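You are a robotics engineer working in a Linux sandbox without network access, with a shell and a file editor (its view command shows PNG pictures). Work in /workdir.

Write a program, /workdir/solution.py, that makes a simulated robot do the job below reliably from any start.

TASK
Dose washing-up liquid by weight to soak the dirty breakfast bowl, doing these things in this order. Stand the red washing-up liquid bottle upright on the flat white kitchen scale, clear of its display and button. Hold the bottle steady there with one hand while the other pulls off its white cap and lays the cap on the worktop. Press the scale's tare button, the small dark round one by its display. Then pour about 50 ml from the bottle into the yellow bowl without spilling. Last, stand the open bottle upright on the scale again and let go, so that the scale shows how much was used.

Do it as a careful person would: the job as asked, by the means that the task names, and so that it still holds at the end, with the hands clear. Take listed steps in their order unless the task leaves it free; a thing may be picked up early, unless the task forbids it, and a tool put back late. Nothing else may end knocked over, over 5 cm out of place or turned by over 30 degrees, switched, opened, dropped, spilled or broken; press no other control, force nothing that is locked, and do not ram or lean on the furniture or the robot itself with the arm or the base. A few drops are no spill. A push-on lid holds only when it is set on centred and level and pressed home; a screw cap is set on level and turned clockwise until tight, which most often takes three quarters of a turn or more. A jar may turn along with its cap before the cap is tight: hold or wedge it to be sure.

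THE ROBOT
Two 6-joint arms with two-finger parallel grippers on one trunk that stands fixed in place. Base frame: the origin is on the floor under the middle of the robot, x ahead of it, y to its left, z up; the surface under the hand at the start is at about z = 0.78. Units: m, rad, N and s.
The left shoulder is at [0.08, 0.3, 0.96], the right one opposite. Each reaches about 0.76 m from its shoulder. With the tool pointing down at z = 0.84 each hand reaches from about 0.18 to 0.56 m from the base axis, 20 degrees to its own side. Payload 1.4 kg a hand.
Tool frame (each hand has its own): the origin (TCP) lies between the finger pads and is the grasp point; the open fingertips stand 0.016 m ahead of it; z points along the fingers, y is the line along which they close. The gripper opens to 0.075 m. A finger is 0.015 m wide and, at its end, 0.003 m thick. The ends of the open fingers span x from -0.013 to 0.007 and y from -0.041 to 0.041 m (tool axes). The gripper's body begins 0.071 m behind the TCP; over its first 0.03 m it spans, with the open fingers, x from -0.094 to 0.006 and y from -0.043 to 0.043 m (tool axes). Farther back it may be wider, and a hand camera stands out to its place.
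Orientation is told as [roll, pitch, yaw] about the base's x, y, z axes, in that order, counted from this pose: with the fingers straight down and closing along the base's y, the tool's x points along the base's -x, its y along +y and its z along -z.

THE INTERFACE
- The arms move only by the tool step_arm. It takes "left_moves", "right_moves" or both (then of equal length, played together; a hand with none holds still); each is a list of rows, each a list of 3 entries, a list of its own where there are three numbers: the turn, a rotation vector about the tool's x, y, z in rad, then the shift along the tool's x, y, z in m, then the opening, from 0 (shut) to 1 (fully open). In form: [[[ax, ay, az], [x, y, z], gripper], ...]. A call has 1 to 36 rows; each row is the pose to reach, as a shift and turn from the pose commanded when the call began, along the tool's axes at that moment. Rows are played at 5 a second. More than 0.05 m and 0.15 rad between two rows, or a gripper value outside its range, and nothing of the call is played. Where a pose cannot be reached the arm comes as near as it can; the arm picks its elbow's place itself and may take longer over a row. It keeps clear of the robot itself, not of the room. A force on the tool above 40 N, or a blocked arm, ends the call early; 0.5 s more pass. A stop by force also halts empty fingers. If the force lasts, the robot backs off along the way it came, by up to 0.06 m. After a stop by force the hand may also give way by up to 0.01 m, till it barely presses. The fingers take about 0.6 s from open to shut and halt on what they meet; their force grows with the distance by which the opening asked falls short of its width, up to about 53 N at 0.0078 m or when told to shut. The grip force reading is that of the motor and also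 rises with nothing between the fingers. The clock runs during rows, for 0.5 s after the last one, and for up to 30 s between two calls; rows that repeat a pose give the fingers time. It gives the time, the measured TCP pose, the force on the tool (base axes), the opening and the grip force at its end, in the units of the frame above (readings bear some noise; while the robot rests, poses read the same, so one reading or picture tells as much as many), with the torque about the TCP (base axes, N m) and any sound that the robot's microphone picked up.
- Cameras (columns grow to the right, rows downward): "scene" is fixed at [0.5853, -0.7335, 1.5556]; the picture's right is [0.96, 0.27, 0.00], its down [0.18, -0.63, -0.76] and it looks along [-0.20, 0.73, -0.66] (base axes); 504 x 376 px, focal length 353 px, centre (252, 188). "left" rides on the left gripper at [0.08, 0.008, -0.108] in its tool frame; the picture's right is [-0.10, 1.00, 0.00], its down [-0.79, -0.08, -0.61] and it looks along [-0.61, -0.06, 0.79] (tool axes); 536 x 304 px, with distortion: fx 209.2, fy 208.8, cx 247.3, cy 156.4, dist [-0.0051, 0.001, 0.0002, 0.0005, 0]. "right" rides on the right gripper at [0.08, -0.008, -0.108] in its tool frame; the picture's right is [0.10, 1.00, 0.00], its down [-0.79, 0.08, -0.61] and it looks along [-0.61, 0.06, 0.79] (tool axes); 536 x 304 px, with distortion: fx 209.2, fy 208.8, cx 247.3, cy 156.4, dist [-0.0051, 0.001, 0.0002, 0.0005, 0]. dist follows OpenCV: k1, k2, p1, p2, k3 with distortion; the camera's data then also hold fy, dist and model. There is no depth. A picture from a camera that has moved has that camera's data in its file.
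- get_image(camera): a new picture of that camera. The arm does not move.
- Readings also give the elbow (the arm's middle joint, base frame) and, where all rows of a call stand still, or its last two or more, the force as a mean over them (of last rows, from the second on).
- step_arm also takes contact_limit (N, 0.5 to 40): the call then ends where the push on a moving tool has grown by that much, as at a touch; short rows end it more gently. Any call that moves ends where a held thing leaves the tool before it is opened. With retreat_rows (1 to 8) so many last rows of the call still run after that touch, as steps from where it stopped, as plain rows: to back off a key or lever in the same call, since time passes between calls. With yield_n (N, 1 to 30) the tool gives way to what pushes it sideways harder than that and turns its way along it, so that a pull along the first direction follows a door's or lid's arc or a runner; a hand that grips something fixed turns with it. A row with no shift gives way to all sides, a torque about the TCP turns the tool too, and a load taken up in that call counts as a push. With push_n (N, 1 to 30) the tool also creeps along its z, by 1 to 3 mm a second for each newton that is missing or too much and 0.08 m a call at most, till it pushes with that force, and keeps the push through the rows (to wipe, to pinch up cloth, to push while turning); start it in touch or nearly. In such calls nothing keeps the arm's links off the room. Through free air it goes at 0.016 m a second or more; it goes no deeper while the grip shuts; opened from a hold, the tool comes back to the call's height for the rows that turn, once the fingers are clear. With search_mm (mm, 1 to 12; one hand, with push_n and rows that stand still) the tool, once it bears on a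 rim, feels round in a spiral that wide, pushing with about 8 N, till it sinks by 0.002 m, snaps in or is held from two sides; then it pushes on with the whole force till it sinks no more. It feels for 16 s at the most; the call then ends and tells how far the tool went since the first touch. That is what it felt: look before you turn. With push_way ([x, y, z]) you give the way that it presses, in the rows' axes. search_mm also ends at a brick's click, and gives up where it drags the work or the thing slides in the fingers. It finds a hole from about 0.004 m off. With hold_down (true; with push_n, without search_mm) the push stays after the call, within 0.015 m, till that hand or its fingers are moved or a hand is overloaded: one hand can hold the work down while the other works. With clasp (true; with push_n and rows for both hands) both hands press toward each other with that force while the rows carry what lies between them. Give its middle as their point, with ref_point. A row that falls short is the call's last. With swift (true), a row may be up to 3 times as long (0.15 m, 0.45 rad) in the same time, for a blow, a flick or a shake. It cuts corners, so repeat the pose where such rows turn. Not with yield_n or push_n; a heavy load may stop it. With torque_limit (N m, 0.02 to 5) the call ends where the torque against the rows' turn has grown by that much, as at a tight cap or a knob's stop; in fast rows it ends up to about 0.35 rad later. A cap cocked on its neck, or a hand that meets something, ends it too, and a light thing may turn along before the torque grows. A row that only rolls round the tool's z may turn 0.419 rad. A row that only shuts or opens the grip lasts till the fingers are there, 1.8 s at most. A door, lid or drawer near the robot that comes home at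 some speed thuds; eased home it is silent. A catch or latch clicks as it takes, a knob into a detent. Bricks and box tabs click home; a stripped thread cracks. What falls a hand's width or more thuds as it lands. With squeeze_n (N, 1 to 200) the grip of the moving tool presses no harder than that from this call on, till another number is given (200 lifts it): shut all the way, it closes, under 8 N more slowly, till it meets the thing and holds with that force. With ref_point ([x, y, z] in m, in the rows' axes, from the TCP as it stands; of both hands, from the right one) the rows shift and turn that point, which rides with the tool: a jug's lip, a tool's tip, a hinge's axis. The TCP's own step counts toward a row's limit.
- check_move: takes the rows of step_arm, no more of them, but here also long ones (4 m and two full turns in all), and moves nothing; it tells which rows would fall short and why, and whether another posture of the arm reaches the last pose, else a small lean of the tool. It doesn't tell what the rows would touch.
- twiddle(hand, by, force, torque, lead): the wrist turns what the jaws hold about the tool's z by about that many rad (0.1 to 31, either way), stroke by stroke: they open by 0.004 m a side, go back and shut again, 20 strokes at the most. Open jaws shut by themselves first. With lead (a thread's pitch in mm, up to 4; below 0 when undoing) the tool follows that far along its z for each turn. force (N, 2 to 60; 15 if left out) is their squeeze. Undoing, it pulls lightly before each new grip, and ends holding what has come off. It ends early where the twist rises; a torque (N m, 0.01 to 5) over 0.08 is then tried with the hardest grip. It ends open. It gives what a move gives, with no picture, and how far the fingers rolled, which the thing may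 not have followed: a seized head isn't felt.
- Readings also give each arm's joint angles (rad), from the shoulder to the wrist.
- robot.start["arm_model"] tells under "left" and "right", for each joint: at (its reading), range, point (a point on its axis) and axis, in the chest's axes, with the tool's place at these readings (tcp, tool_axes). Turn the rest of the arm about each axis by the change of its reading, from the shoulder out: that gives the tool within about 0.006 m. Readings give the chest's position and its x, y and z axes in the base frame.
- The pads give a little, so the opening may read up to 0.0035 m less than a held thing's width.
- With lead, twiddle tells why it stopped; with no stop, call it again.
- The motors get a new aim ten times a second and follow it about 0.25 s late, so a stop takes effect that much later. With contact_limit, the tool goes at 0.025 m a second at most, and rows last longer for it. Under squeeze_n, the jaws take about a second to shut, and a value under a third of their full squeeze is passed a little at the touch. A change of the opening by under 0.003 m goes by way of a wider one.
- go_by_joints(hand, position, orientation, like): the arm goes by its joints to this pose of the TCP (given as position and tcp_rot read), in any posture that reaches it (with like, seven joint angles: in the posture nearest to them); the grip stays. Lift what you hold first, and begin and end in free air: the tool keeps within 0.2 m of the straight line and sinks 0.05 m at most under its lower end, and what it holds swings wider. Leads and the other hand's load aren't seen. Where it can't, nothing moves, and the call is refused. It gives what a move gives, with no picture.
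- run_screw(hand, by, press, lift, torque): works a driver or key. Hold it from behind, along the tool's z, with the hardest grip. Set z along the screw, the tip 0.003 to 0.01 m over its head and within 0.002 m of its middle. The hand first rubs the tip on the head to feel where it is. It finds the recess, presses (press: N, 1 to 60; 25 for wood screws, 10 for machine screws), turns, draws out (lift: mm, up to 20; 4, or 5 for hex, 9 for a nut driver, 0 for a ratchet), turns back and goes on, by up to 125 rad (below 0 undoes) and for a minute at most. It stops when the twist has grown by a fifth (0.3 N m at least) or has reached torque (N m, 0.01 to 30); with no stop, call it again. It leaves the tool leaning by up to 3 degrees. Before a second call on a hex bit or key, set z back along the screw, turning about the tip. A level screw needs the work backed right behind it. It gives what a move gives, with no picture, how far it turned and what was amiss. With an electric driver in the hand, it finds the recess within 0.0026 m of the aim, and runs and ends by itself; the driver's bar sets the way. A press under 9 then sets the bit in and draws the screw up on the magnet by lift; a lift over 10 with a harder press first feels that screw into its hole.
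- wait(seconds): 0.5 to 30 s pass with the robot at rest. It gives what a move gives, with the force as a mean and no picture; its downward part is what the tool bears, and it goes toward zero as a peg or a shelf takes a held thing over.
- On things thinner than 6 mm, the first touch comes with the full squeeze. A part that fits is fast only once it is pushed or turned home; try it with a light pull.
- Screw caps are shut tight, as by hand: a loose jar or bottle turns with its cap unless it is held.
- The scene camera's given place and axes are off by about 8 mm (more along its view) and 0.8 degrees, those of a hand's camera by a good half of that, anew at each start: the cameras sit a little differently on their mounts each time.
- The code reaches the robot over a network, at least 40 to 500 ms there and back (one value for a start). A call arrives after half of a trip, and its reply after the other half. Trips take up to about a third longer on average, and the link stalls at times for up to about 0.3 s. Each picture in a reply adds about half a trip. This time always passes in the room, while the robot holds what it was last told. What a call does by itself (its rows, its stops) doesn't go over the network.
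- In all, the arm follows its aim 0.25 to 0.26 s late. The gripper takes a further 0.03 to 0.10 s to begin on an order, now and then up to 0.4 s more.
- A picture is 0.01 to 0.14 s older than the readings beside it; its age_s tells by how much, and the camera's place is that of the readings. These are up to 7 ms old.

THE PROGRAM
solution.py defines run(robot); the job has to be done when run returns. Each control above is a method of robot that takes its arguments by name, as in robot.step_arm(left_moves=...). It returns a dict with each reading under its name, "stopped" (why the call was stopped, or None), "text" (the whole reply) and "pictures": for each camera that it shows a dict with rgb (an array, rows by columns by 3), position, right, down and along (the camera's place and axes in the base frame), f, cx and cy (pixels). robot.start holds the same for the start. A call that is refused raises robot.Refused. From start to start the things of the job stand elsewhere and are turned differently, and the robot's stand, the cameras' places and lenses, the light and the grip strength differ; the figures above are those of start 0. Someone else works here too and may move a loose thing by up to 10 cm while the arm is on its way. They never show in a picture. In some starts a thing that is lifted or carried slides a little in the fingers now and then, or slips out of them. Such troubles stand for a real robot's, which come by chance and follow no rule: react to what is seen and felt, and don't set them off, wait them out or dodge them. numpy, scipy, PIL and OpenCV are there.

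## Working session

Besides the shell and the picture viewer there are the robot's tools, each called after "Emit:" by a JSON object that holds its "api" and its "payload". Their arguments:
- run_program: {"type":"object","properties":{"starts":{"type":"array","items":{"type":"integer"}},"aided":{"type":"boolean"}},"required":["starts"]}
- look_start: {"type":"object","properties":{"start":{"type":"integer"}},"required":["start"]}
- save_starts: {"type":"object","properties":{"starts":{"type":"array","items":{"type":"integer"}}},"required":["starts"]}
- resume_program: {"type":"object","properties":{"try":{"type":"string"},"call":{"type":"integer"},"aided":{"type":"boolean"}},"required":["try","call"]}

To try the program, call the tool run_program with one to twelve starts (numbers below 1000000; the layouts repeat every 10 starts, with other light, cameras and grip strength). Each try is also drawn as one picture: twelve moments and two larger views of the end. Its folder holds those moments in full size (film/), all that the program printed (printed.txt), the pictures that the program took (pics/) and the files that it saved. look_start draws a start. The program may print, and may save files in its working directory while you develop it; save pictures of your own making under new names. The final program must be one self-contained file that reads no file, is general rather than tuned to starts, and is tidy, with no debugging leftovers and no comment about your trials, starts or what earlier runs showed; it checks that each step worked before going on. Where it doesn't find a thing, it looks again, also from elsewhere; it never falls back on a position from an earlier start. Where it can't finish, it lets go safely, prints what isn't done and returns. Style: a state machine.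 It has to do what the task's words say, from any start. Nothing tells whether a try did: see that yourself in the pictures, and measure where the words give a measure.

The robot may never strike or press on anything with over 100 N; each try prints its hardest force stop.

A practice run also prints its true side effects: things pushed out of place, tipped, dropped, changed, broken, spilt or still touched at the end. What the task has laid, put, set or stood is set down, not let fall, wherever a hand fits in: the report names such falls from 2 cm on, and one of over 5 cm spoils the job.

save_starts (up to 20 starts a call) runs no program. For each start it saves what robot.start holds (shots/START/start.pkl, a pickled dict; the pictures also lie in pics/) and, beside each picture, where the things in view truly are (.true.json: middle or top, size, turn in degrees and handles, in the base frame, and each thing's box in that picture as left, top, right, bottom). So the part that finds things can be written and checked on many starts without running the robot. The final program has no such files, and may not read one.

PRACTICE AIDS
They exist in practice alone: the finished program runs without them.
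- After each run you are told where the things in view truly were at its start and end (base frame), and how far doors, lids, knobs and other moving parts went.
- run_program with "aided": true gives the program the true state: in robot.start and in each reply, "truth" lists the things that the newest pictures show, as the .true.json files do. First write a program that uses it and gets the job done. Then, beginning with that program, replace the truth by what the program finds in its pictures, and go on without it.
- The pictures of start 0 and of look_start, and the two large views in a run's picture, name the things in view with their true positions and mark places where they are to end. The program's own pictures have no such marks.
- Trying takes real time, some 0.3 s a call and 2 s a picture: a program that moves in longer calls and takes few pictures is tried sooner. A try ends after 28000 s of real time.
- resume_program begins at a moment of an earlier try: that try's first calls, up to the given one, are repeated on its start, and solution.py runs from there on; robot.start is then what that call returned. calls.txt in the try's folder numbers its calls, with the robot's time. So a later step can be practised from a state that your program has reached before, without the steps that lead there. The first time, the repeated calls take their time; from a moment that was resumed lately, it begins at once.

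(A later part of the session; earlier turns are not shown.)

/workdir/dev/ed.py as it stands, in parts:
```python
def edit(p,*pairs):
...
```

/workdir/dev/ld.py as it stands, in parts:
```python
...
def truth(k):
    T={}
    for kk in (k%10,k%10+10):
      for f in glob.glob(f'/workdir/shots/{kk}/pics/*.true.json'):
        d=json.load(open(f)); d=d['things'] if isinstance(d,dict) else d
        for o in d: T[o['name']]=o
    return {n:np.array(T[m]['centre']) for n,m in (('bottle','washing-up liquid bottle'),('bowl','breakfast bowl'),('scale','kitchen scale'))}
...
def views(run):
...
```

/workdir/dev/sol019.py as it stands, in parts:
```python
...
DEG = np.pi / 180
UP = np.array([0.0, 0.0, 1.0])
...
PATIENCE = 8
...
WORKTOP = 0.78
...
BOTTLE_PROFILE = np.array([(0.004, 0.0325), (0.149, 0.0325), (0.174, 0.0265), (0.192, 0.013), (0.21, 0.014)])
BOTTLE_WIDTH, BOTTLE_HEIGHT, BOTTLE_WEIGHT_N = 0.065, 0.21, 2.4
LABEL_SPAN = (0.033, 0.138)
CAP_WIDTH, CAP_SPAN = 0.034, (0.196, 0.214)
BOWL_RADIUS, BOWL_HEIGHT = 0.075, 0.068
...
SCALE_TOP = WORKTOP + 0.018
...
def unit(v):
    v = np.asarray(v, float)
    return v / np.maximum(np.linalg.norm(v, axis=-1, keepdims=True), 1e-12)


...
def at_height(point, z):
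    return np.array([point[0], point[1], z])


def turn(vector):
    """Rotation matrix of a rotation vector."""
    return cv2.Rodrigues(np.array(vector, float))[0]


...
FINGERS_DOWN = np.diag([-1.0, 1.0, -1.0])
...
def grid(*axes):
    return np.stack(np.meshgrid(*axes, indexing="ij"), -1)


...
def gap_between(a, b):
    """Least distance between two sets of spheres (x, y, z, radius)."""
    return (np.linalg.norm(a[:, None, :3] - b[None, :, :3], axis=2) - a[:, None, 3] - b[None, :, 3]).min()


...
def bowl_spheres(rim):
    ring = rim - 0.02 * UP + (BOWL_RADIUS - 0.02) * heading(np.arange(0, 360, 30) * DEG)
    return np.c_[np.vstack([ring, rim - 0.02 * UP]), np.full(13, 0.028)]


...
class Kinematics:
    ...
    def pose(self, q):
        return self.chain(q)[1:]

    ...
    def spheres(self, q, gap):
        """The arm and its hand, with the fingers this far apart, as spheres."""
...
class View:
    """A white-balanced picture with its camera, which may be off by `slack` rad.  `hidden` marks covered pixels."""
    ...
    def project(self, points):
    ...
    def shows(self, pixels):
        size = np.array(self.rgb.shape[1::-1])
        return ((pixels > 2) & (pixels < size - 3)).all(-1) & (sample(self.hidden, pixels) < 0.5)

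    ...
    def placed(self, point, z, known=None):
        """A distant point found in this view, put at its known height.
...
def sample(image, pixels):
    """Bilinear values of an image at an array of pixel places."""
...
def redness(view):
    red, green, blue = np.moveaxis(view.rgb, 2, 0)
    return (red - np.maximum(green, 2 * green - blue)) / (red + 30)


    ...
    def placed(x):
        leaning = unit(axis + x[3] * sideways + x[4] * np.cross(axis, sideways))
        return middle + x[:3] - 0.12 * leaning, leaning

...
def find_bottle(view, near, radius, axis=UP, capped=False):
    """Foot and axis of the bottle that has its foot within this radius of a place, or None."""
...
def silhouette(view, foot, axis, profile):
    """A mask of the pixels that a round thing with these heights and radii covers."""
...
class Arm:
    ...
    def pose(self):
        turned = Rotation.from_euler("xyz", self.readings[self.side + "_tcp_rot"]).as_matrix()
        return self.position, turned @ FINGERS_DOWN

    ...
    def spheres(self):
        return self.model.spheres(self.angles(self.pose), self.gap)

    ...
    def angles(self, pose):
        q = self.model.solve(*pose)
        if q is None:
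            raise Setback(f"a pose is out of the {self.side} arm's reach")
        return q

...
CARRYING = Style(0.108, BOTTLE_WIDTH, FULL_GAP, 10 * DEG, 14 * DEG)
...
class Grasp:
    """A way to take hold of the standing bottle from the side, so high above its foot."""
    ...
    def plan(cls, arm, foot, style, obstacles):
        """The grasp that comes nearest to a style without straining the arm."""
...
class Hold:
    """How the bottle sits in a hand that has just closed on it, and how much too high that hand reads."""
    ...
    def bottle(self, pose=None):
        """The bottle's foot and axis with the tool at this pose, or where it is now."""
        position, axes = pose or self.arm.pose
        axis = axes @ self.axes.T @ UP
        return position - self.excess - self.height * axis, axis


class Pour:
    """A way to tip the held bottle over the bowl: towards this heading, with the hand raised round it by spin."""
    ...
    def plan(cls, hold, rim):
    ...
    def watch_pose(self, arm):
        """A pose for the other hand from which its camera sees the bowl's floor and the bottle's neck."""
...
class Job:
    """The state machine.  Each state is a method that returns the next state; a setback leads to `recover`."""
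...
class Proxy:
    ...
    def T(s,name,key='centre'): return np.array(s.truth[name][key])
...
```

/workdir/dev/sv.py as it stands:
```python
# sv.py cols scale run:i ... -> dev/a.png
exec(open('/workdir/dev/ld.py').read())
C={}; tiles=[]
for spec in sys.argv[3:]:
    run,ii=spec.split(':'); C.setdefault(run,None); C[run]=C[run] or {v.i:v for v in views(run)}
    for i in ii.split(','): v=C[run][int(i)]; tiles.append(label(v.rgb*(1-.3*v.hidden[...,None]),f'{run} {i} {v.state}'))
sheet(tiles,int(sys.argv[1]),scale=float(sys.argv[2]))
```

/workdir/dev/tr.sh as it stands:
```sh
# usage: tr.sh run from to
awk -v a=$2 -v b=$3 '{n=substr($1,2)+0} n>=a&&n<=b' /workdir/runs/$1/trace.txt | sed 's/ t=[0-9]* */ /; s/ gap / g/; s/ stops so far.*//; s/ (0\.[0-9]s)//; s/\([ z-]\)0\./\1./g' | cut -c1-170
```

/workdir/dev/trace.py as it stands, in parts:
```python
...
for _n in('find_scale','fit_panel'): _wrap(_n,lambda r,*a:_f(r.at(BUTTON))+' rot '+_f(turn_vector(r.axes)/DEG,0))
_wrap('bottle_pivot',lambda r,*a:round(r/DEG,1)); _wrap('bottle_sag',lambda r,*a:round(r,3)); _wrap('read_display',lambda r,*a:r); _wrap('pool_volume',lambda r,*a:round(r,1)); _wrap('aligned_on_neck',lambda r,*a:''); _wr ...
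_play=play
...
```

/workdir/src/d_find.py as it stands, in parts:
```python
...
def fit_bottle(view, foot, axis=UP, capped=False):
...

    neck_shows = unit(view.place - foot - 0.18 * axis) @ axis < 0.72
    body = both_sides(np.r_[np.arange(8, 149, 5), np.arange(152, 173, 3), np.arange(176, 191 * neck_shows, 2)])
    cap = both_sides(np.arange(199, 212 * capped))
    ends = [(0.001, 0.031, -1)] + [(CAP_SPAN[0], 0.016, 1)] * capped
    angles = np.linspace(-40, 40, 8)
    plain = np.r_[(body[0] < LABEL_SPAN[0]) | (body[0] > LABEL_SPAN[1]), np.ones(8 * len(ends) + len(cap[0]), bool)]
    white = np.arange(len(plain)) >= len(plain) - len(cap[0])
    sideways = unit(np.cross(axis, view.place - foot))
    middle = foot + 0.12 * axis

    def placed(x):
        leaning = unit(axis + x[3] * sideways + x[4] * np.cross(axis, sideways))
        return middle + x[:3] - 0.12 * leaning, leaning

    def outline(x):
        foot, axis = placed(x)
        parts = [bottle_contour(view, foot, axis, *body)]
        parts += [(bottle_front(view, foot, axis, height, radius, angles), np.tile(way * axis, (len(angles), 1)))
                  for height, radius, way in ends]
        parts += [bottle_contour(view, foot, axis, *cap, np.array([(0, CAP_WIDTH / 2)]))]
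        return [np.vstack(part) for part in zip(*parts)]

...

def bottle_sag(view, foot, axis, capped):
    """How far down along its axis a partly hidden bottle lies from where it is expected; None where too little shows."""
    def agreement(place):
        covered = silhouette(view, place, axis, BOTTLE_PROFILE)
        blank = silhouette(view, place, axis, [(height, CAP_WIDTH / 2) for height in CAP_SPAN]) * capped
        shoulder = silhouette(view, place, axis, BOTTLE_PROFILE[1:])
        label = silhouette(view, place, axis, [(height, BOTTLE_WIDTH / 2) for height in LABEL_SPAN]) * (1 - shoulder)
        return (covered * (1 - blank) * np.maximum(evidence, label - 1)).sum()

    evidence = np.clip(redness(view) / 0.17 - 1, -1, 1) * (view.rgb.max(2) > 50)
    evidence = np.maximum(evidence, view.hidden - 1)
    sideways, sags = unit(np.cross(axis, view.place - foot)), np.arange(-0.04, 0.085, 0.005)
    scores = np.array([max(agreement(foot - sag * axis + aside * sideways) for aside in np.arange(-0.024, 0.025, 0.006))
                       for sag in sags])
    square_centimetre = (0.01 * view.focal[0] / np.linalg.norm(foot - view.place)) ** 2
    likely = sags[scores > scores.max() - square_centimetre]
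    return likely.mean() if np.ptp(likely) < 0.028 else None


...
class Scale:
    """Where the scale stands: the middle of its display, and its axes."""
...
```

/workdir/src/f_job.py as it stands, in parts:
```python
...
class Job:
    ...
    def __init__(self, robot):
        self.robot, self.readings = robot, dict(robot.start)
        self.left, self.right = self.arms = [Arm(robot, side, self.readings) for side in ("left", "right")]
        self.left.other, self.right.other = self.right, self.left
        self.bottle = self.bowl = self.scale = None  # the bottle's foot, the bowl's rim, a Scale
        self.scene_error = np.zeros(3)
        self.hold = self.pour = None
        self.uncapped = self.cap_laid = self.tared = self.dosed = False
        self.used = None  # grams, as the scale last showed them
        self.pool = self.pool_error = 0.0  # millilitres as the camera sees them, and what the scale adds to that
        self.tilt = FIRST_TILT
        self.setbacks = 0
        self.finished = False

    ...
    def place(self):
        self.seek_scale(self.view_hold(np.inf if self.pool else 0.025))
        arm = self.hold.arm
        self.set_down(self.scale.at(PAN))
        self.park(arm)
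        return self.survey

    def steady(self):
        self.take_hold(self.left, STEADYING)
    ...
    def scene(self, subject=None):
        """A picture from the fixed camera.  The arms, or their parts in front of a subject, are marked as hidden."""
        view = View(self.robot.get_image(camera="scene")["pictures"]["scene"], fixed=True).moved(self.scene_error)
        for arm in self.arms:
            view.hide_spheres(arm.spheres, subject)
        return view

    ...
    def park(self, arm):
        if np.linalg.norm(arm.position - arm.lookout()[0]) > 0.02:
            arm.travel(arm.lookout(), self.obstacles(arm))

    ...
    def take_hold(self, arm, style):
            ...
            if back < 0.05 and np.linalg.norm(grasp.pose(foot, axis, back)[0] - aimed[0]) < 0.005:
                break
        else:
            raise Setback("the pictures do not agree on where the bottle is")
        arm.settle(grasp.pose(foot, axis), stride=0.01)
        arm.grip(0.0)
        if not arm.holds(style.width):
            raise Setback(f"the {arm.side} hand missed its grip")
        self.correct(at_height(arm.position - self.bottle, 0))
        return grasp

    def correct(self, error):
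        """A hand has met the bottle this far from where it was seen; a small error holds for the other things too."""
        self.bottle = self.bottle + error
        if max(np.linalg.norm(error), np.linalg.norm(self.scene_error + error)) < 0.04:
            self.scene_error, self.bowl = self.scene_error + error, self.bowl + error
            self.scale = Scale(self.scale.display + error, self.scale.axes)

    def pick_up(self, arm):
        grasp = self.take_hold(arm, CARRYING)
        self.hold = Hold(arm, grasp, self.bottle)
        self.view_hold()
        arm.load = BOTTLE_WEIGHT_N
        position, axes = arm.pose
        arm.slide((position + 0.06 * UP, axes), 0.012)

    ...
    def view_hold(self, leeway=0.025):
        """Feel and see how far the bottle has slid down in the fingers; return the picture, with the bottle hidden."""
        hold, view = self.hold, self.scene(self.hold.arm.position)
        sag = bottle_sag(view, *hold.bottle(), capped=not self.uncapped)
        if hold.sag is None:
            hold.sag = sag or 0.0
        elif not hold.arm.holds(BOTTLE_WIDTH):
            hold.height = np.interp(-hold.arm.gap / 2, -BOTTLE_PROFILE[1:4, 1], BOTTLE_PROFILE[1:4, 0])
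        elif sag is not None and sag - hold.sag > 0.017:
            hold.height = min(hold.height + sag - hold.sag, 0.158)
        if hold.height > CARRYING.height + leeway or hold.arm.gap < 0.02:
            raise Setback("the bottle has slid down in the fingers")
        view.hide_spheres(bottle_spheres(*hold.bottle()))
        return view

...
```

```bash
cd /workdir; cat > dev/t62.py <<'E'
exec(open('/workdir/dev/ld.py').read())
def held_bottle_shift(view, foot, axis, capped, shifts):
    def covered(profile):
        return silhouette(view, foot, axis, profile)
    whole = covered(BOTTLE_PROFILE) * (1 - capped * covered([(height, CAP_WIDTH / 2) for height in CAP_SPAN]))
    label = covered([(height, BOTTLE_WIDTH / 2) for height in LABEL_SPAN]) * (1 - covered(BOTTLE_PROFILE[1:]))
    evidence = np.clip(redness(view) / 0.17 - 1, -1, 1) * (view.rgb.max(2) > 50)
    evidence, reach = np.maximum(evidence, view.hidden - 1), 60
    agreement = sum(cv2.matchTemplate(np.pad(image, reach), mask, cv2.TM_CCORR)
                    for image, mask in ((evidence, whole * (1 - label)), (np.maximum(evidence, 0), label)))
    middle = foot + 0.1 * axis
    scores = sample(agreement, view.project(middle + shifts) - view.project(middle) + reach)
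    square_centimetre = (0.01 * view.focal[0] / np.linalg.norm(foot - view.place)) ** 2
    held_bottle_shift.q=scores.max()/square_centimetre
    return shifts[scores > scores.max() - square_centimetre]
if __name__=='__main__':
  import pickle
  if not os.path.exists('/tmp/held.pkl'):
    S=[]; seen=set()
    for r in sorted(glob.glob('/workdir/runs/01[6-9]_*'),reverse=True):
      run=os.path.basename(r); k=int(r.split('start')[1])
      if k in seen or run in('019_start54','019_start58'): continue
      seen.add(k); last=None
      for v in views(run):
        if v.cam!='scene': continue
        tb=v.d['known']['washing-up liquid bottle']; c=np.array(tb['centre']); z=SCALE_TOP if tb['foot_top_z'][0]>0.79 else WORKTOP
        if v.state=='SURVEY':
            f=find_bottle(v,at_height(c,z),0.1)
            if f: last=v.placed(f[0]+.1*(f[1]-UP),z)-at_height(c,z)
        elif v.state in('FETCH','LIFT'):
            v.d=None; S.append((run,v.i,v.state,v.__dict__,at_height(c,z)+last))
    pickle.dump(S,open('/tmp/held.pkl','wb'))
  cur=None
  for run,i,state,vd,foot in pickle.load(open('/tmp/held.pkl','rb')):
    v=View.__new__(View); v.__dict__=vd
    sh=grid(*[np.arange(-.1,.101,.004)]*2,[0]).reshape(-1,3)
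    L=held_bottle_shift(v,foot,UP,i<60,sh)
    if run!=cur: print('\n'+run,end=' '); cur=run
    print(f"| {state[0]}{i} {L[:,0].mean()*1e3:.0f},{L[:,1].mean()*1e3:.0f} w{np.ptp(L[:,0])*1e3:.0f},{np.ptp(L[:,1])*1e3:.0f} q{held_bottle_shift.q:.0f}",end=' ')
E
time python3 dev/t62.py
```

```text
019_start56 | F21 0,0 w0,0 q34 | L115 0,0 w0,0 q103 
019_start55 | F26 0,0 w0,0 q103 | L123 0,4 w0,8 q54 | L230 1,10 w4,20 q55 
019_start53 | F27 0,0 w0,0 q89 | L120 0,2 w0,4 q37 | L168 2,6 w4,4 q36 
019_start52 | F31 -7,9 w4,4 q29 | L173 0,-2 w0,4 q109 
019_start51 | F29 0,2 w0,4 q51 | L132 -2,0 w4,0 q32 
019_start50 | F35 0,2 w0,4 q102 | L143 -1,1 w4,4 q43 | L205 0,0 w0,8 q42 | L301 0,0 w0,0 q44 | F347 0,0 w0,0 q46 | L401 -2,1 w4,8 q46 | L466 -4,0 w0,8 q46 | L514 -2,3 w4,8 q44 | L563 -3,1 w4,4 q45 | L632 -4,-2 w0,4 q46 | L702 -3,-1 w4,4 q44 
019_start48 | F22 0,0 w0,0 q19 | L116 -2,0 w4,0 q58 | L183 0,0 w0,0 q57 
019_start38 | F24 41,40 w100,100 q11 | L127 -2,0 w4,0 q50 
018_start7 | F19 -2,-9 w4,8 q50 | L113 -2,1 w4,8 q27 
018_start49 | F20 0,2 w0,4 q55 | L121 0,0 w0,8 q38 
018_start47 | F20 0,2 w0,4 q49 | L122 -2,-2 w4,4 q18 
018_start46 | F21 0,0 w0,0 q35 | L120 0,-2 w0,4 q123 
018_start45 | F26 0,4 w0,8 q92 | L123 0,2 w0,4 q43 
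018_start42 | F19 0,2 w0,4 q63 | L115 0,-2 w0,4 q114 
018_start41 | F19 -2,4 w4,8 q60 | F43 -1,3 w4,4 q64 | L145 0,6 w0,4 q47 
018_start4 | F20 0,-2 w0,4 q38 | L117 0,-2 w0,4 q68 
018_start37 | F20 0,0 w0,0 q29 | L116 0,0 w0,0 q33 | L143 -2,0 w4,0 q33 
018_start34 | F24 0,0 w0,0 q32 | L118 0,-2 w0,4 q62 
018_start22 | F20 0,-2 w0,4 q19 | L116 -2,0 w4,0 q77 
017_start9 | F20 -2,5 w4,8 q49 | L121 0,0 w0,0 q35 | L222 38,100 w20,0 q38 
017_start8 | F21 0,-2 w0,4 q16 | L117 -2,0 w4,0 q58 
017_start43 | F20 0,2 w0,4 q71 | L118 -1,-1 w4,4 q27 
017_start40 | F20 0,4 w0,8 q101 | L118 0,4 w0,8 q44 
017_start39 | F22 -1,1 w4,4 q51 | L116 -2,5 w4,8 q27 | L211 -2,4 w4,8 q26 
017_start36 | F20 100,60 w0,8 q62 | F46 100,58 w0,4 q59 | L144 0,-2 w0,4 q82 
017_start31 | F19 0,0 w0,0 q19 | L118 -3,1 w4,4 q86 
real	0m57.777s
user	0m56.348s
sys	0m1.180s
```

```bash
cd /workdir; python3 - <<'E'
exec(open('/workdir/dev/ed.py').read())
edit('d_find.py',
'''def bottle_sag(view, foot, axis, capped):
    """How far down along its axis a partly hidden bottle lies from where it is expected; None where too little shows."""''',
'''def bottle_shift(view, foot, axis, capped):
    """How far down and aside a partly hidden bottle shows from where it is expected; None where too little shows."""''',
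'''    sideways, sags = unit(np.cross(axis, view.place - foot)), np.arange(-0.04, 0.085, 0.005)
    scores = np.array([max(agreement(foot - sag * axis + aside * sideways) for aside in np.arange(-0.024, 0.025, 0.006))
                       for sag in sags])
    square_centimetre = (0.01 * view.focal[0] / np.linalg.norm(foot - view.place)) ** 2
    likely = sags[scores > scores.max() - square_centimetre]
    return likely.mean() if np.ptp(likely) < 0.028 else None
''','''    sideways = unit(np.cross(axis, view.place - foot))
    shifts = grid(np.arange(-0.04, 0.085, 0.005), np.arange(-0.024, 0.025, 0.006)).reshape(-1, 2)
    scores = np.array([agreement(foot - down * axis + aside * sideways) for down, aside in shifts])
    square_centimetre = (0.01 * view.focal[0] / np.linalg.norm(foot - view.place)) ** 2
    likely = shifts[scores > scores.max() - square_centimetre]
    return likely.mean(0) if np.ptp(likely[:, 0]) < 0.028 else None
''')
edit('f_job.py',
'''        sag = bottle_sag(view, *hold.bottle(), capped=not self.uncapped)
''','''        shift = bottle_shift(view, *hold.bottle(), capped=not self.uncapped)
        sag = None if shift is None else shift[0]
''',
'''        self.correct(at_height(arm.position - self.bottle, 0))
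''','''        self.correct(arm)
''',
('    def correct(self, error):','    def pick_up('),
'''    def correct(self, arm):
        """A hand has met the bottle.  Unless the bottle was moved, that tells how far the fixed camera errs."""
        error = at_height(arm.position - self.bottle, 0)
        unmoved = np.linalg.norm(error) < 0.02
        if not unmoved:
            shift = bottle_shift(self.scene(arm.position), self.bottle, UP, capped=not self.uncapped)
            unmoved = shift is not None and np.linalg.norm(shift) < 0.013
        self.bottle = self.bottle + error
        if unmoved:
            self.scene_error, self.bowl = self.scene_error + error, self.bowl + error
            self.scale = Scale(self.scale.display + error, self.scale.axes)

''',
'''        self.park(arm)
        return self.survey
''','''        self.park(arm)
        self.placings += 1
        return self.survey if self.placings < PATIENCE else None
''',
'''        self.setbacks = 0
''','''        self.setbacks = self.placings = 0
''')
E
sed -i "s/_wrap('bottle_sag',lambda r,\*a:round(r,3))/_wrap('bottle_shift',lambda r,*a:_f(r))/" dev/trace.py; grep -n "def pick_up" -B16 -A3 src/f_job.py; cat dev/ed.py; grep -n bottle_sag dev/fake.py; sh dev/tr.sh 019_start50 140 175
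```

```text
376-            raise Setback(f"the {arm.side} hand missed its grip")
377-        self.correct(arm)
378-        return grasp
379-
380-    def correct(self, arm):
381-        """A hand has met the bottle.  Unless the bottle was moved, that tells how far the fixed camera errs."""
382-        error = at_height(arm.position - self.bottle, 0)
383-        unmoved = np.linalg.norm(error) < 0.02
384-        if not unmoved:
385-            shift = bottle_shift(self.scene(arm.position), self.bottle, UP, capped=not self.uncapped)
386-            unmoved = shift is not None and np.linalg.norm(shift) < 0.013
387-        self.bottle = self.bottle + error
388-        if unmoved:
389-            self.scene_error, self.bowl = self.scene_error + error, self.bowl + error
390-            self.scale = Scale(self.scale.display + error, self.scale.axes)
391-
392:    def pick_up(self, arm):
393-        grasp = self.take_hold(arm, CARRYING)
394-        self.hold = Hold(arm, grasp, self.bottle)
395-        self.view_hold()
def edit(p,*pairs):
    p='/workdir/src/'+p; s=open(p).read()
    for a,b in zip(pairs[::2],pairs[1::2]):
        if isinstance(a,tuple):
            i=s.index(a[0]); j=s.index(a[1],i+1); s=s[:i]+b+s[j:]
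        else:
            assert s.count(a)==1,(s.count(a),a); s=s.replace(a,b)
    open(p,'w').write(s)
54:bottle_sag=lambda v,f,a,capped:(f-F.foot)@a
#140 find_bottle .668 -.023 .923 lean -4.4 .6 q .8060 .9440
#141 r 4r .668 -.024 .927 cmd -0 3 -6 g74.9 | B .674 -.030 .903 0d z.798 
#142 r 1r .668 -.024 .927 cmd -0 3 -6 g63.6 | B .675 -.030 .903 0d z.798 
#143 bottle_sag .002 
#144 r 6r .669 -.027 .973 cmd 5 5 45 g63.6 | B .674 -.031 .946 1d z.84 
#144 == CARRY_TO_BOWL | B .674 -.031 .946 1d z.84
#145 bottle_sag .002 
#145 find_bowl .504 -.326 .861 
#146 l 1r .191 .147 1.080 cmd -2 -0 0 g0.0 | B .674 -.031 .946 1d z.841 
#147 r 3r .669 -.027 1.001 cmd 5 3 46 g63.6 | B .674 -.031 .975 2d z.868 
#148 r 18r .506 -.332 1.016 cmd 3 1 21 g64.1 | B .513 -.329 .990 3d z.883 
#149 bottle_sag -.003 
#150 bottle_pivot 20.5 q .8089 .7708
#151 r 12r .479 -.409 .987 cmd 8 -3 15 g64.1 | B .481 -.417 .964 55d z.867 
#152 l 19r .514 -.217 1.027 cmd 1 0 -8 g0.0 | B .481 -.416 .964 55d z.866 
#152 == DOSE | B .481 -.416 .964 55d z.866
#153 aligned_on_neck  q .6608 -21 -13
#153 find_bowl .518 -.307 .845 
#153 pool_volume .0 
#154 r 2r .489 -.402 .958 cmd 7 -4 12 g64.1 | B .492 -.412 .937 67d z.854 
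#154 DIP 80.0
#155 r 8r .487 -.401 .944 cmd 9 -5 26 g64.1 | B .490 -.410 .922 68d z.84 
#156 aligned_on_neck None q .4438 -16 -11
#158 aligned_on_neck None q .4422 -16 -11
#160 aligned_on_neck None q .4345 -16 -12
#161 SETBACK the bowl cannot be seen under the bottle
#161 == RECOVER | B .490 -.410 .923 68d z.841 C .494 -.041 .789 0d
#162 r 4r .490 -.396 .976 cmd 8 -3 26 g64.1 | B .493 -.402 .952 56d z.855 C .494 -.041 .789 0d 
#163 l 19r .191 .147 1.081 cmd -2 0 -1 g0.0 | B .493 -.402 .952 55d z.855 C .494 -.041 .789 0d 
#164 r 12r .515 -.321 1.022 cmd 6 2 17 g64.1 | B .522 -.319 .996 5d z.888 C .494 -.041 .789 0d 
#165 bottle_pivot 22.5 q .8147 .7855
#166 r 17r .668 -.028 1.030 cmd 5 6 22 g64.1 | B .675 -.033 1.001 3d z.894 C .494 -.041 .789 0d 
#167 bottle_sag .005 
#168 r 6r .668 -.024 .953 cmd 6 6 20 g64.1 | B .675 -.030 .924 2d z.818 C .494 -.041 .789 0d 
#169 r 2r .669 -.023 .948 cmd 5 5 18 g64.1 | B .675 -.029 .919 2d z.813 C .494 -.041 .789 0d 
#170 r 2r .667 -.023 .941 cmd 6 5 18 g64.1 | B .673 -.030 .912 2d z.805 C .494 -.041 .789 0d 
#171 r 2r .667 -.023 .933 cmd 6 5 19 g64.1 | B .674 -.029 .904 2d z.798 C .494 -.041 .789 0d 
#172 r 2r .670 -.023 .933 cmd 4 5 12 g64.1 | B .676 -.028 .904 3d z.798 C .494 -.041 .789 0d 
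#173 r 2r .670 -.022 .934 cmd 3 4 5 g64.1 | B .678 -.028 .905 4d z.797 C .494 -.041 .789 0d 
#174 r 1r .670 -.023 .934 cmd 0 0 0 g64.1 | B .678 -.028 .905 4d z.797 C .494 -.041 .789 0d 
#175 r 1r .671 -.023 .934 cmd -0 0 0 g75.0 | B .683 -.023 .903 0d z.798 C .494 -.041 .789 0d 
```

```bash
cd /workdir; grep -n "aligned_on_neck None\|SETBACK" runs/019_start{48,53,55,52}/trace.txt | cut -c1-140; for r in runs/01[6-9]_*; do case $r in *019_start54|*019_start58) continue;; esac; echo -n "$(basename $r): "; grep aligned_on_neck $r/trace.txt | sed 's/.* q //' | awk '{if(NR==1||$1<m)m=$1; if($1>M)M=$1} END{printf "%.2f-%.2f  ",m,M}'; done | fold -w 200
```

```text
runs/019_start48/trace.txt:196:#143 t=180   aligned_on_neck None q 0.4498 -13 -16 (0.0s)
runs/019_start48/trace.txt:202:#147 t=184   aligned_on_neck None q 0.4464 -13 -16 (0.0s)
runs/019_start48/trace.txt:203:#149 t=186   aligned_on_neck None q 0.4422 -14 -17 (0.0s)
runs/019_start48/trace.txt:204:#151 t=188   aligned_on_neck None q 0.4434 -13 -16 (0.0s)
runs/019_start48/trace.txt:205:#152 t=190 SETBACK the bowl cannot be seen under the bottle
runs/019_start53/trace.txt:18:#11 t=17 SETBACK the bottle is not where it was
runs/019_start53/trace.txt:172:#133 t=187   aligned_on_neck None q 0.2739 -17 0 (0.0s)
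runs/019_start53/trace.txt:173:#135 t=189   aligned_on_neck None q 0.2809 -16 0 (0.0s)
runs/019_start53/trace.txt:174:#137 t=191   aligned_on_neck None q 0.2741 -16 0 (0.0s)
runs/019_start53/trace.txt:175:#138 t=194 SETBACK the bowl cannot be seen under the bottle
runs/019_start55/trace.txt:18:#11 t=15 SETBACK the bottle is not where it was
runs/019_start52/trace.txt:92:#79 t=132 SETBACK the pictures do not agree on where the bottle is
016_start1: 0.68-0.89  016_start20: 0.51-0.79  016_start22: 0.55-0.79  016_start23: 0.74-0.87  016_start25: 0.71-0.90  016_start4: 0.00-0.00  016_start6: 0.53-0.86  016_start7: 0.65-0.85  016_start8: 
0.00-0.00  016_start9: 0.64-0.82  017_start22: 0.52-0.81  017_start31: 0.69-0.89  017_start34: 0.61-0.80  017_start36: 0.48-0.79  017_start37: 0.43-0.74  017_start38: 0.58-0.75  017_start39: 0.73-0.84
  017_start4: 0.65-0.81  017_start40: 0.50-0.68  017_start43: 0.65-0.83  017_start8: 0.69-0.79  017_start9: 0.52-0.78  018_start22: 0.48-0.79  018_start34: 0.59-0.78  018_start37: 0.66-0.85  018_start
38: 0.64-0.82  018_start4: 0.72-0.87  018_start41: 0.71-0.85  018_start42: 0.77-0.86  018_start45: 0.70-0.89  018_start46: 0.52-0.85  018_start47: 0.71-0.89  018_start49: 0.66-0.79  018_start7: 0.54-0
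.82  019_start38: 0.69-0.83  019_start48: 0.44-0.82  019_start50: 0.36-0.70  019_start51: 0.66-0.88  019_start52: 0.50-0.83  019_start53: 0.27-0.86  019_start55: 0.63-0.85  019_start56: 0.60-0.87  
```

```bash
cd /workdir; python3 dev/sv.py 3 1 019_start50:153,156,245 019_start48:143 019_start53:133 019_start48:124 2>&1 | tail -3; grep aligned_on_neck runs/019_start50/trace.txt | awk '{printf "%s %s(%s,%s) ",$1,$(NF-3),$(NF-2),$(NF-1)}'; echo;  grep aligned_on_neck runs/019_start48/trace.txt | awk '{printf "%s %s(%s,%s) ",$1,$(NF-3),$(NF-2),$(NF-1)}'
```

```text
    for i in ii.split(','): v=C[run][int(i)]; tiles.append(label(v.rgb*(1-.3*v.hidden[...,None]),f'{run} {i} {v.state}'))
                              ~~~~~~^^^^^^^^
KeyError: 124
#153 0.6608(-21,-13) #156 0.4438(-16,-11) #158 0.4422(-16,-11) #160 0.4345(-16,-12) #214 0.6989(-20,-12) #217 0.5018(-17,-9) #219 0.5625(-16,-10) #221 0.5951(-17,-9) #223 0.5693(-18,-9) #225 0.5497(-18,-9) #227 0.5257(-18,-9) #229 0.4869(-18,-9) #231 0.4685(-18,-10) #233 0.4695(-18,-8) #235 0.4588(-18,-9) #237 0.4551(-18,-10) #239 0.4481(-18,-10) #241 0.4528(-18,-10) #243 0.4534(-18,-10) #245 0.3934(-18,-10) #247 0.3911(-18,-10) #249 0.3955(-18,-10) #410 0.3652(-32,-6) #412 0.3648(-33,-5) #414 0.3692(-33,-7) #572 0.5565(-36,-3) #575 0.4816(-22,-6) #577 0.4101(-24,1) #579 0.4127(-22,-5) #581 0.4194(-23,-2) #641 0.5629(-35,-2) #644 0.4279(-23,-2) #646 0.4296(-23,-3) #648 0.4302(-23,-2) #711 0.5193(-36,-4) #714 0.4340(-22,-8) #716 0.4364(-22,-8) #718 0.4344(-24,-2) 
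#126 0.5888(-22,-14) #129 0.5808(-19,-13) #131 0.6900(-20,-14) #133 0.7629(-19,-14) #135 0.7658(-19,-14) #137 0.7324(-18,-13) #139 0.6078(-15,-15) #141 0.5284(-15,-16) #143 0.4498(-13,-16) #145 0.5125(-13,-16) #147 0.4464(-13,-16) #149 0.4422(-14,-17) #151 0.4434(-13,-16) #192 0.7003(-18,-5) #195 0.8183(-18,-7) #197 0.7847(-19,-8) #199 0.7831(-18,-7) #201 0.7970(-19,-7) #203 0.7783(-19,-7) #205 0.7793(-19,-8) #207 0.7829(-20,-8) #209 0.7616(-20,-8) #211 0.7680(-20,-8) #213 0.7573(-19,-8) #215 0.7557(-19,-8) #218 0.7751(-20,-8) #221 0.7630(-19,-8) #224 0.7728(-20,-9) #227 0.7782(-21,-9) #230 0.7612(-20,-9) #233 0.7099(-18,-10) 
```

```bash
cd /workdir; python3 dev/sv.py 3 1 019_start50:153,156,245,410 019_start48:143 019_start53:133 2>&1 | tail -3
```

```text
(no output)
```

View /workdir/dev/a.png

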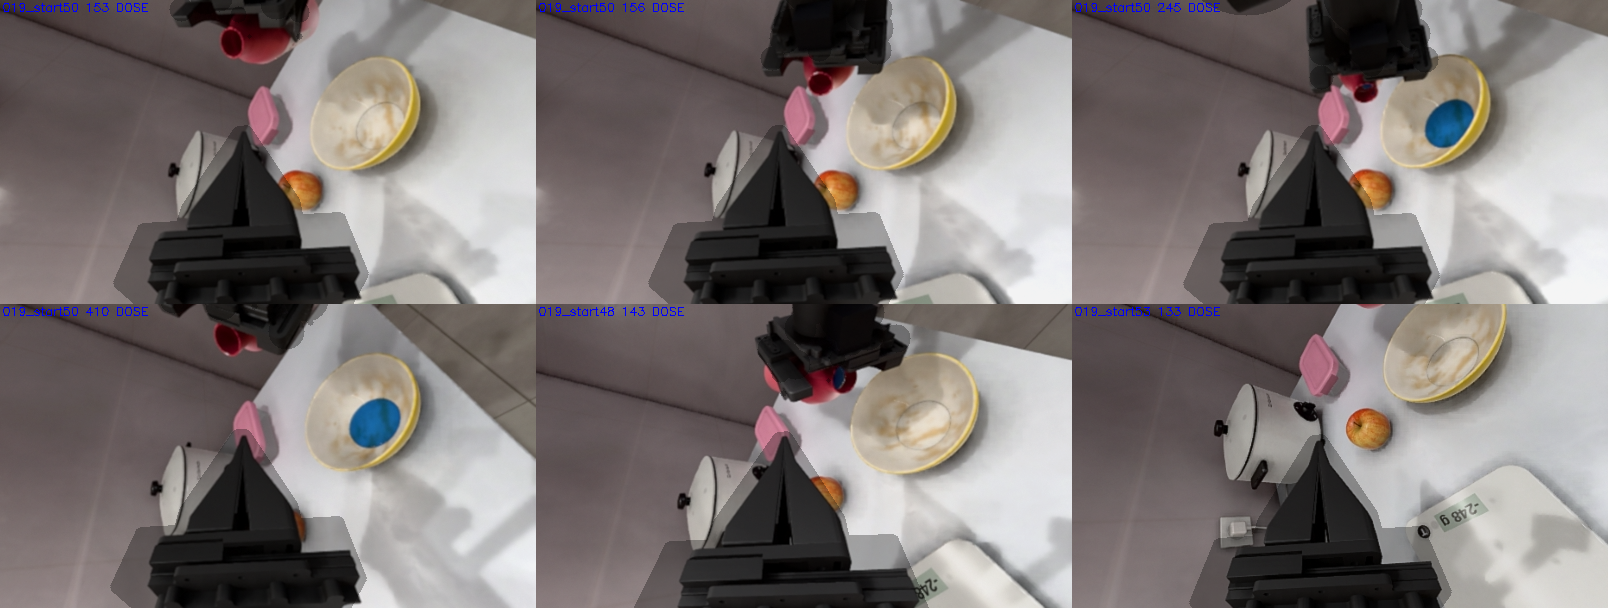

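```bash
cd /workdir; cat src/b_geom.py | sed -n 1,140p; sh dev/tr.sh 019_start50 298 322
```

```text
# ---------------------------------------------------------------- geometry

def unit(v):
    v = np.asarray(v, float)
    return v / np.maximum(np.linalg.norm(v, axis=-1, keepdims=True), 1e-12)


def heading(angle):
    """Level unit vector(s) at this angle from the base's x."""
    return np.stack([np.cos(angle), np.sin(angle), np.zeros_like(angle)], -1)


def at_height(point, z):
    return np.array([point[0], point[1], z])


def turn(vector):
    """Rotation matrix of a rotation vector."""
    return cv2.Rodrigues(np.array(vector, float))[0]


def turn_vector(matrix):
    return Rotation.from_matrix(matrix).as_rotvec()


def turn_between(a, b):
    normal = np.cross(a, b)
    return turn(unit(normal) * np.arctan2(np.linalg.norm(normal), a @ b))


FINGERS_DOWN = np.diag([-1.0, 1.0, -1.0])


def aim(yaw, dip, roll=0.0):
    """Tool axes with the fingers heading along yaw, dipped below the level."""
    return turn([0, 0, yaw]) @ turn([0, dip - np.pi / 2, 0]) @ FINGERS_DOWN @ turn([0, 0, roll])


def grid(*axes):
    return np.stack(np.meshgrid(*axes, indexing="ij"), -1)


def between(start, goal, stride, swing=0.12):
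    """Evenly spaced poses on the straight way from one pose to another."""
    shift, rotation = goal[0] - start[0], turn_vector(start[1].T @ goal[1])
    count = int(max(np.linalg.norm(shift) / stride, np.linalg.norm(rotation) / swing)) + 1
    return [(start[0] + shift * share, start[1] @ turn(rotation * share)) for share in np.arange(1, count + 1) / count]


def gap_between(a, b):
    """Least distance between two sets of spheres (x, y, z, radius)."""
    return (np.linalg.norm(a[:, None, :3] - b[None, :, :3], axis=2) - a[:, None, 3] - b[None, :, 3]).min()


def bottle_spheres(foot, axis=UP):
    sizes = ((0.034, 0.034), (0.07, 0.034), (0.11, 0.034), (0.148, 0.034), (0.2, 0.019))
    return np.array([np.r_[foot + height * axis, radius] for height, radius in sizes])


def bowl_spheres(rim):
    ring = rim - 0.02 * UP + (BOWL_RADIUS - 0.02) * heading(np.arange(0, 360, 30) * DEG)
    return np.c_[np.vstack([ring, rim - 0.02 * UP]), np.full(13, 0.028)]


FULL_GAP = 0.075
FINGERTIP = np.array([0.005, 0.0, 0.016])
FINGER_SPHERES = np.array([(0, 0.002, 0.012, 0.004), (-0.008, 0.006, -0.02, 0.011), (-0.01, 0.014, -0.05, 0.015),
                           (-0.047, 0.013, -0.058, 0.016), (-0.083, 0.015, -0.066, 0.012)])
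HAND_SPHERES = np.array([(-0.06, 0.032, -0.082, 0.013), (-0.06, -0.032, -0.082, 0.013), (-0.01, 0, -0.08, 0.018),
                         (-0.085, 0, -0.074, 0.011), (-0.075, 0, -0.09, 0.022), (-0.044, 0, -0.11, 0.035),
                         (-0.044, 0, -0.16, 0.04), (0.08, 0, -0.11, 0.02), (0.03, 0, -0.125, 0.012)])


class Kinematics:
    """Closed-form model of one arm: yaw, shoulder, elbow, wrist pitch, wrist bend, roll."""

    def __init__(self, model, chest):
        joints = [0, 1, 3, 4, 5, 6]
        reading, limits, axis = (np.array(model[key])[joints] for key in ("at", "range", "axis"))
        point = np.array(model["point"])[joints] + chest
        tcp, axes = np.array(model["tcp"]) + chest, np.array(model["tool_axes"]).T
        wrist = point[5] + axis[5] * ((point[4] - point[5]) @ axis[5])
        self.root = at_height(point[0], point[1][2])
        self.links = np.linalg.norm(np.diff([self.root, *point[1:4], wrist], axis=0), axis=1)
        self.wrist_in_tool = axes.T @ (wrist - tcp)
        offset = np.r_[0, reading[1:4] - self.solve(tcp, axes)[1:4], np.pi / 2, 0]
        self.low, self.high = limits[:, 0] - offset, limits[:, 1] - offset
        self.low[0], self.high[0], self.low[2] = -2.5, 2.5, 0.2

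    def solve(self, position, axes):
        """Joint angles for a tool pose, or None where it is too far."""
        reach, upper, fore, hand = self.links
        wrist = position + axes @ self.wrist_in_tool - self.root
        yaw = np.arctan2(wrist[1], wrist[0])
        local = turn([0, 0, -yaw]) @ axes
        pitch = (np.arctan2(local[0, 2], local[2, 2]) + 1) % (2 * np.pi) - 1
        bend = np.arcsin(np.clip(local[1, 2], -1, 1))
        rest = turn([bend, 0, 0]) @ turn([0, -pitch, 0]) @ local
        out, up = np.hypot(*wrist[:2]) - reach - hand * np.sin(pitch), wrist[2] - hand * np.cos(pitch)
        cosine = (out ** 2 + up ** 2 - upper ** 2 - fore ** 2) / (2 * upper * fore)
        if abs(cosine) > 1:
            return None
        elbow = np.arccos(cosine)
        shoulder = np.arctan2(out, up) - np.arctan2(fore * np.sin(elbow), upper + fore * cosine)
        return np.array([yaw, shoulder, elbow, pitch - shoulder - elbow, bend, np.arctan2(rest[1, 0], rest[0, 0])])

    def chain(self, q):
        """Places of shoulder, elbow and both wrist joints, and the tool's pose."""
        angles = np.r_[np.pi / 2, np.cumsum(q[1:4])][:, None]
        steps = self.links[:, None] * (np.sin(angles) * heading(q[0]) + np.cos(angles) * UP)
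        joints = self.root + np.cumsum(steps, axis=0)
        axes = turn([0, 0, q[0]]) @ turn([0, angles[3, 0], 0]) @ turn([-q[4], 0, 0]) @ turn([0, 0, q[5]])
        return joints, joints[3] - axes @ self.wrist_in_tool, axes

    def pose(self, q):
        return self.chain(q)[1:]

    def margin(self, q):
        """Angle left to the nearest joint limit."""
        return -1.0 if q is None else min((q - self.low).min(), (self.high - q).min())

    def spheres(self, q, gap):
        """The arm and its hand, with the fingers this far apart, as spheres."""
        joints, position, axes = self.chain(q)
        finger = FINGER_SPHERES + [0, gap / 2, 0, 0]
        hand = np.vstack([finger, finger * [1, -1, 1, 1], HAND_SPHERES])
        limbs = [a + (b - a) * t for a, b in (joints[:2], joints[1:3]) for t in (0.25, 0.5, 0.75, 1)]
        motor = joints[3] + 0.07 * np.cross(unit(joints[3] - joints[2]), heading(q[0] + np.pi / 2))
        return np.vstack([np.c_[position + hand[:, :3] @ axes.T, hand[:, 3]], np.c_[limbs + [motor], np.full(9, 0.042)]])

    def preload(self, q, lift):
        """Angles to command so that the soft joints rest at q while lifting this many newtons."""
        stiffness = np.array([80.0, 80.0, 80.0, 10.0, 10.0, 10.0])
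        lever = (np.array([self.pose(q + step)[0][2] for step in 1e-5 * np.eye(6)]) - self.pose(q)[0][2]) / 1e-5
        return np.clip(q + lever * lift / stiffness, self.low + 0.005, self.high - 0.005)

    def bearing(self, point):
        return np.arctan2(point[1] - self.root[1], point[0] - self.root[0])

#298 find_bottle .676 -.018 .923 lean -4.5 .4 q .8409 .9054
#299 r 4r .675 -.019 .926 cmd -0 3 -7 g74.8 | B .682 -.025 .903 0d z.798 
#300 r 1r .676 -.018 .926 cmd -0 3 -7 g63.6 | B .682 -.026 .903 0d z.798 
#301 bottle_sag -.0 
#302 r 6r .676 -.020 .975 cmd 5 4 43 g63.6 | B .682 -.025 .949 1d z.843 
#302 == CARRY_TO_BOWL | B .682 -.025 .949 1d z.843
#303 bottle_sag .002 
#303 find_bowl .504 -.328 .861 
#304 r 3r .680 -.018 1.017 cmd 1 1 30 g52.3 | B .689 -.010 .903 0d z.798 
#305 r 19r .509 -.327 1.022 cmd 0 -5 15 g26.5 | B .522 -.319 .910 2d z.804 
#306 bottle_sag .072 
#306 SETBACK the bottle has slid down in the fingers
#306 == RECOVER | B .522 -.319 .910 2d z.804 C .494 -.041 .789 0d
#307 r 2r .511 -.326 1.046 cmd 3 -1 26 g26.5 | B .523 -.319 .933 2d z.827 C .494 -.041 .789 0d 
#308 r 18r .674 -.021 1.060 cmd 5 4 21 g26.5 | B .686 -.023 .944 1d z.839 C .494 -.041 .789 0d 
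#309 bottle_sag .002 
#310 r 2r .676 -.020 1.040 cmd 4 6 16 g26.5 | B .686 -.023 .924 1d z.818 C .494 -.041 .789 0d 
#311 r 1r .676 -.018 1.032 cmd 4 6 18 g26.5 | B .686 -.022 .916 2d z.81 C .494 -.041 .789 0d 
#312 r 2r .676 -.019 1.026 cmd 4 6 18 g26.5 | B .685 -.023 .909 2d z.803 C .494 -.041 .789 0d 
#313 r 2r .676 -.018 1.021 cmd 4 6 15 g26.5 | B .686 -.022 .906 2d z.8 C .494 -.041 .789 0d 
#314 r 2r .678 -.018 1.020 cmd 2 5 10 g26.5 | B .689 -.021 .903 1d z.798 C .494 -.041 .789 0d 
#315 r 2r .679 -.016 1.020 cmd 0 3 3 g26.5 | B .693 -.018 .904 1d z.798 C .494 -.041 .789 0d 
#316 r 1r .680 -.017 1.019 cmd -1 1 1 g26.5 | B .693 -.018 .904 1d z.798 C .494 -.041 .789 0d 
#317 r 1r .680 -.018 1.020 cmd -1 2 0 g74.9 | B .695 -.018 .903 0d z.798 C .494 -.041 .789 0d 
#318 r 8r .615 -.070 1.027 cmd -2 -1 7 g74.9 | B .695 -.018 .903 0d z.798 C .494 -.041 .789 0d 
#319 r 14r .192 -.145 1.083 cmd -3 -1 -2 g74.9 | B .695 -.018 .903 0d z.798 C .494 -.041 .789 0d 
#319 == SURVEY | B .695 -.018 .903 0d z.798
#320 find_bottle .695 .002 .888 lean 1.2 -.1 q .9367 .9918
#320 find_bowl .450 -.403 .860 
#321 l 14r .189 .455 1.080 cmd -0 -2 0 g0.0 | B .695 -.018 .903 0d z.798 
#322 r 14r .190 -.455 1.082 cmd -1 2 -2 g74.9 | B .695 -.018 .903 0d z.798 
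```

```bash
cd /workdir; cat > dev/t63.py <<'E'
exec(open('/workdir/dev/ld.py').read())
import types
# plan watch poses for the ten layouts, with and without an occlusion cost
def mk(k):
    st=pickle.load(open(f'/workdir/shots/{k}/start.pkl','rb'))
    J=Job(types.SimpleNamespace(start=st)); return J
rng=np.random.default_rng(0)
for k in range(10):
  J=mk(k); T=truth(k)
  for trial in range(2):
    rim=at_height(T['bowl']+trial*rng.normal(0,.012,3),WORKTOP+BOWL_HEIGHT); foot=at_height(T['scale']+[0,.018,0],SCALE_TOP)
    g=Grasp.plan(J.right,foot,CARRYING,bowl_spheres(rim))
    p,R=g.pose(foot,UP); R=R@turn([0,-0*DEG,0])
    J.readings['right_position']=p+[0,0,.018]; J.readings['right_tcp_rot']=Rotation.from_matrix(R@FINGERS_DOWN).as_euler('xyz'); J.readings['right_finger_gap']=.064; J.right.opening=0
    h=Hold(J.right,g,foot); P=Pour.plan(h,rim); t=time.time(); wp,wR=P.watch_pose(J.left); t=time.time()-t
    cam=wp+wR@J.left.camera.place; o=cam-rim; cl=[]
    for tilt in (60,80,100):
        ps=P.pose(tilt*DEG); f,a=h.bottle(ps); S=J.right.model.spheres(J.right.angles(ps),BOTTLE_WIDTH)
        cl.append(gap_between(np.c_[np.linspace(cam,f+.2*a,30),np.zeros(30)],S))
        cl.append(gap_between(np.c_[np.linspace(cam,rim-.05*UP,30),np.zeros(30)],S))
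    print(k,rim[:2].round(2),'towards',round(P.towards/DEG),'spin',round(P.spin/DEG),'around',round(np.arctan2(o[1],o[0])/DEG-P.towards/DEG),'elev',round(np.arcsin(unit(o)[2])/DEG),'d',np.linalg.norm(o).round(2),'neck',(np.array(cl[::2])*1e3).round(),'floor',(np.array(cl[1::2])*1e3).round(),f'{t:.1f}s')
E
python3 dev/t63.py; sed -n '/^def pool_volume/,$p' src/d_find.py
```

```text
0 [ 0.51 -0.33] towards 72 spin 35 around 40 elev 46 d 0.35 neck [32. 28. 19.] floor [108.  65.  66.] 0.5s
0 [ 0.52 -0.33] towards 71 spin 35 around 60 elev 46 d 0.3 neck [15. 18.  8.] floor [88. 44. 45.] 0.5s
1 [ 0.34 -0.25] towards 85 spin 35 around 0 elev 58 d 0.26 neck [51. 42. 37.] floor [109.  79.  76.] 0.8s
1 [ 0.32 -0.26] towards 84 spin 35 around 0 elev 58 d 0.26 neck [51. 42. 37.] floor [109.  79.  76.] 0.8s
2 [ 0.49 -0.28] towards 78 spin 35 around 40 elev 58 d 0.35 neck [36. 23. 14.] floor [75. 49. 49.] 0.6s
2 [ 0.48 -0.28] towards 77 spin 35 around 40 elev 58 d 0.35 neck [36. 23. 14.] floor [75. 49. 49.] 0.6s
3 [ 0.42 -0.26] towards 81 spin 35 around 20 elev 52 d 0.3 neck [45. 37. 29.] floor [108.  73.  75.] 0.7s
3 [ 0.44 -0.27] towards 80 spin 35 around 20 elev 46 d 0.26 neck [45. 41. 33.] floor [121.  80.  81.] 0.7s
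4 [ 0.44 -0.18] towards 92 spin 35 around 0 elev 58 d 0.26 neck [51. 42. 37.] floor [109.  79.  76.] 0.8s
4 [ 0.42 -0.19] towards 92 spin 35 around 0 elev 58 d 0.26 neck [51. 42. 37.] floor [109.  79.  76.] 0.8s
5 [ 0.54 -0.29] towards 77 spin 35 around 40 elev 52 d 0.3 neck [33. 26. 17.] floor [89. 55. 56.] 0.6s
5 [ 0.55 -0.28] towards 77 spin 35 around 40 elev 52 d 0.3 neck [33. 26. 17.] floor [89. 55. 56.] 0.6s
6 [ 0.45 -0.21] towards 88 spin 35 around 20 elev 58 d 0.26 neck [45. 35. 27.] floor [91. 65. 63.] 0.7s
6 [ 0.47 -0.23] towards 85 spin 35 around 20 elev 58 d 0.3 neck [45. 34. 27.] floor [93. 66. 65.] 0.7s
7 [ 0.48 -0.29] towards 76 spin 35 around 40 elev 58 d 0.3 neck [35. 23. 14.] floor [73. 48. 47.] 0.6s
7 [ 0.48 -0.28] towards 78 spin 35 around 40 elev 58 d 0.35 neck [36. 23. 14.] floor [75. 49. 49.] 0.6s
8 [ 0.44 -0.17] towards 94 spin 35 around 0 elev 58 d 0.3 neck [51. 42. 34.] floor [110.  80.  78.] 0.8s
8 [ 0.42 -0.17] towards 94 spin 35 around 0 elev 58 d 0.3 neck [51. 42. 34.] floor [110.  80.  78.] 0.8s
9 [ 0.49 -0.33] towards 71 spin 35 around 40 elev 46 d 0.3 neck [32. 30. 20.] floor [105.  63.  65.] 0.6s
9 [ 0.5  -0.34] towards 69 spin 35 around 60 elev 52 d 0.3 neck [18. 14.  3.] floor [70. 35. 36.] 0.5s
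def pool_volume(view, rim):
    """Millilitres in the bowl, from the size and shade of the blue pool; None where the pool cannot be made out."""
    def seen_over_rim(points):
        crossing = points + (view.place - points) * (rim[2] - points[..., 2:]) / (view.place[2] - points[..., 2:])
        return np.linalg.norm(crossing - rim, axis=-1) < BOWL_RADIUS - 0.007

    step, level = 0.001, rim - 0.052 * UP
    places = level + grid(*[np.arange(-0.06, 0.06, step)] * 2, [0])[:, :, 0]
    pixels = view.project(places)
    blue = (sample(blueness(view), pixels) > 0.05) & seen_over_rim(places)
    blue = cv2.morphologyEx(blue.astype(np.uint8), cv2.MORPH_OPEN, np.ones((5, 5), np.uint8))
    floor = np.linalg.norm(places - level, axis=-1) < 0.03
    if (view.shows(pixels) & seen_over_rim(places))[floor].mean() < 0.6:
        return None
    if not blue.any():
        return 0.0
    hull = cv2.convexHull(places[blue > 0][:, :2].astype(np.float32))
    radius, centre = np.sqrt(cv2.contourArea(hull) / np.pi), places[blue > 0].mean(0)
    pool_volume.q = radius, 0, 0
    if radius > 0.028:
        ring = heading(np.arange(0, 360, 6) * DEG)
        least = np.where(seen_over_rim(centre + (radius + 0.001) * ring), 12, np.inf)
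        passes = [edge_search(view.rgb[..., 0].copy(), reach, 1, least) for reach in (7, 4, 3, 2)]
        x, matched, _ = fit_outline(view, lambda x: (centre + [x[0], x[1], 0] + (radius + x[2]) * ring, ring),
                                    np.full(3, 0.01), passes)
        radius += x[2] * (matched.sum() >= 24)
    inwards = cv2.distanceTransform(blue, cv2.DIST_L2, 3)
    core = np.median(sample(view.rgb, pixels[inwards > 0.4 * inwards.max()]), axis=0)
    by_size, by_shade = np.interp(radius, *POOL_RADII.T), np.interp(core[1] / core[2], *POOL_SHADES.T)
    pool_volume.q = round(radius, 4), round(by_size, 1), round(by_shade, 1), core.round()
    dull = core[0] > 0.25 * core[2]
    return float(by_size if dull else np.clip(by_shade, by_size, by_size + 18))
```

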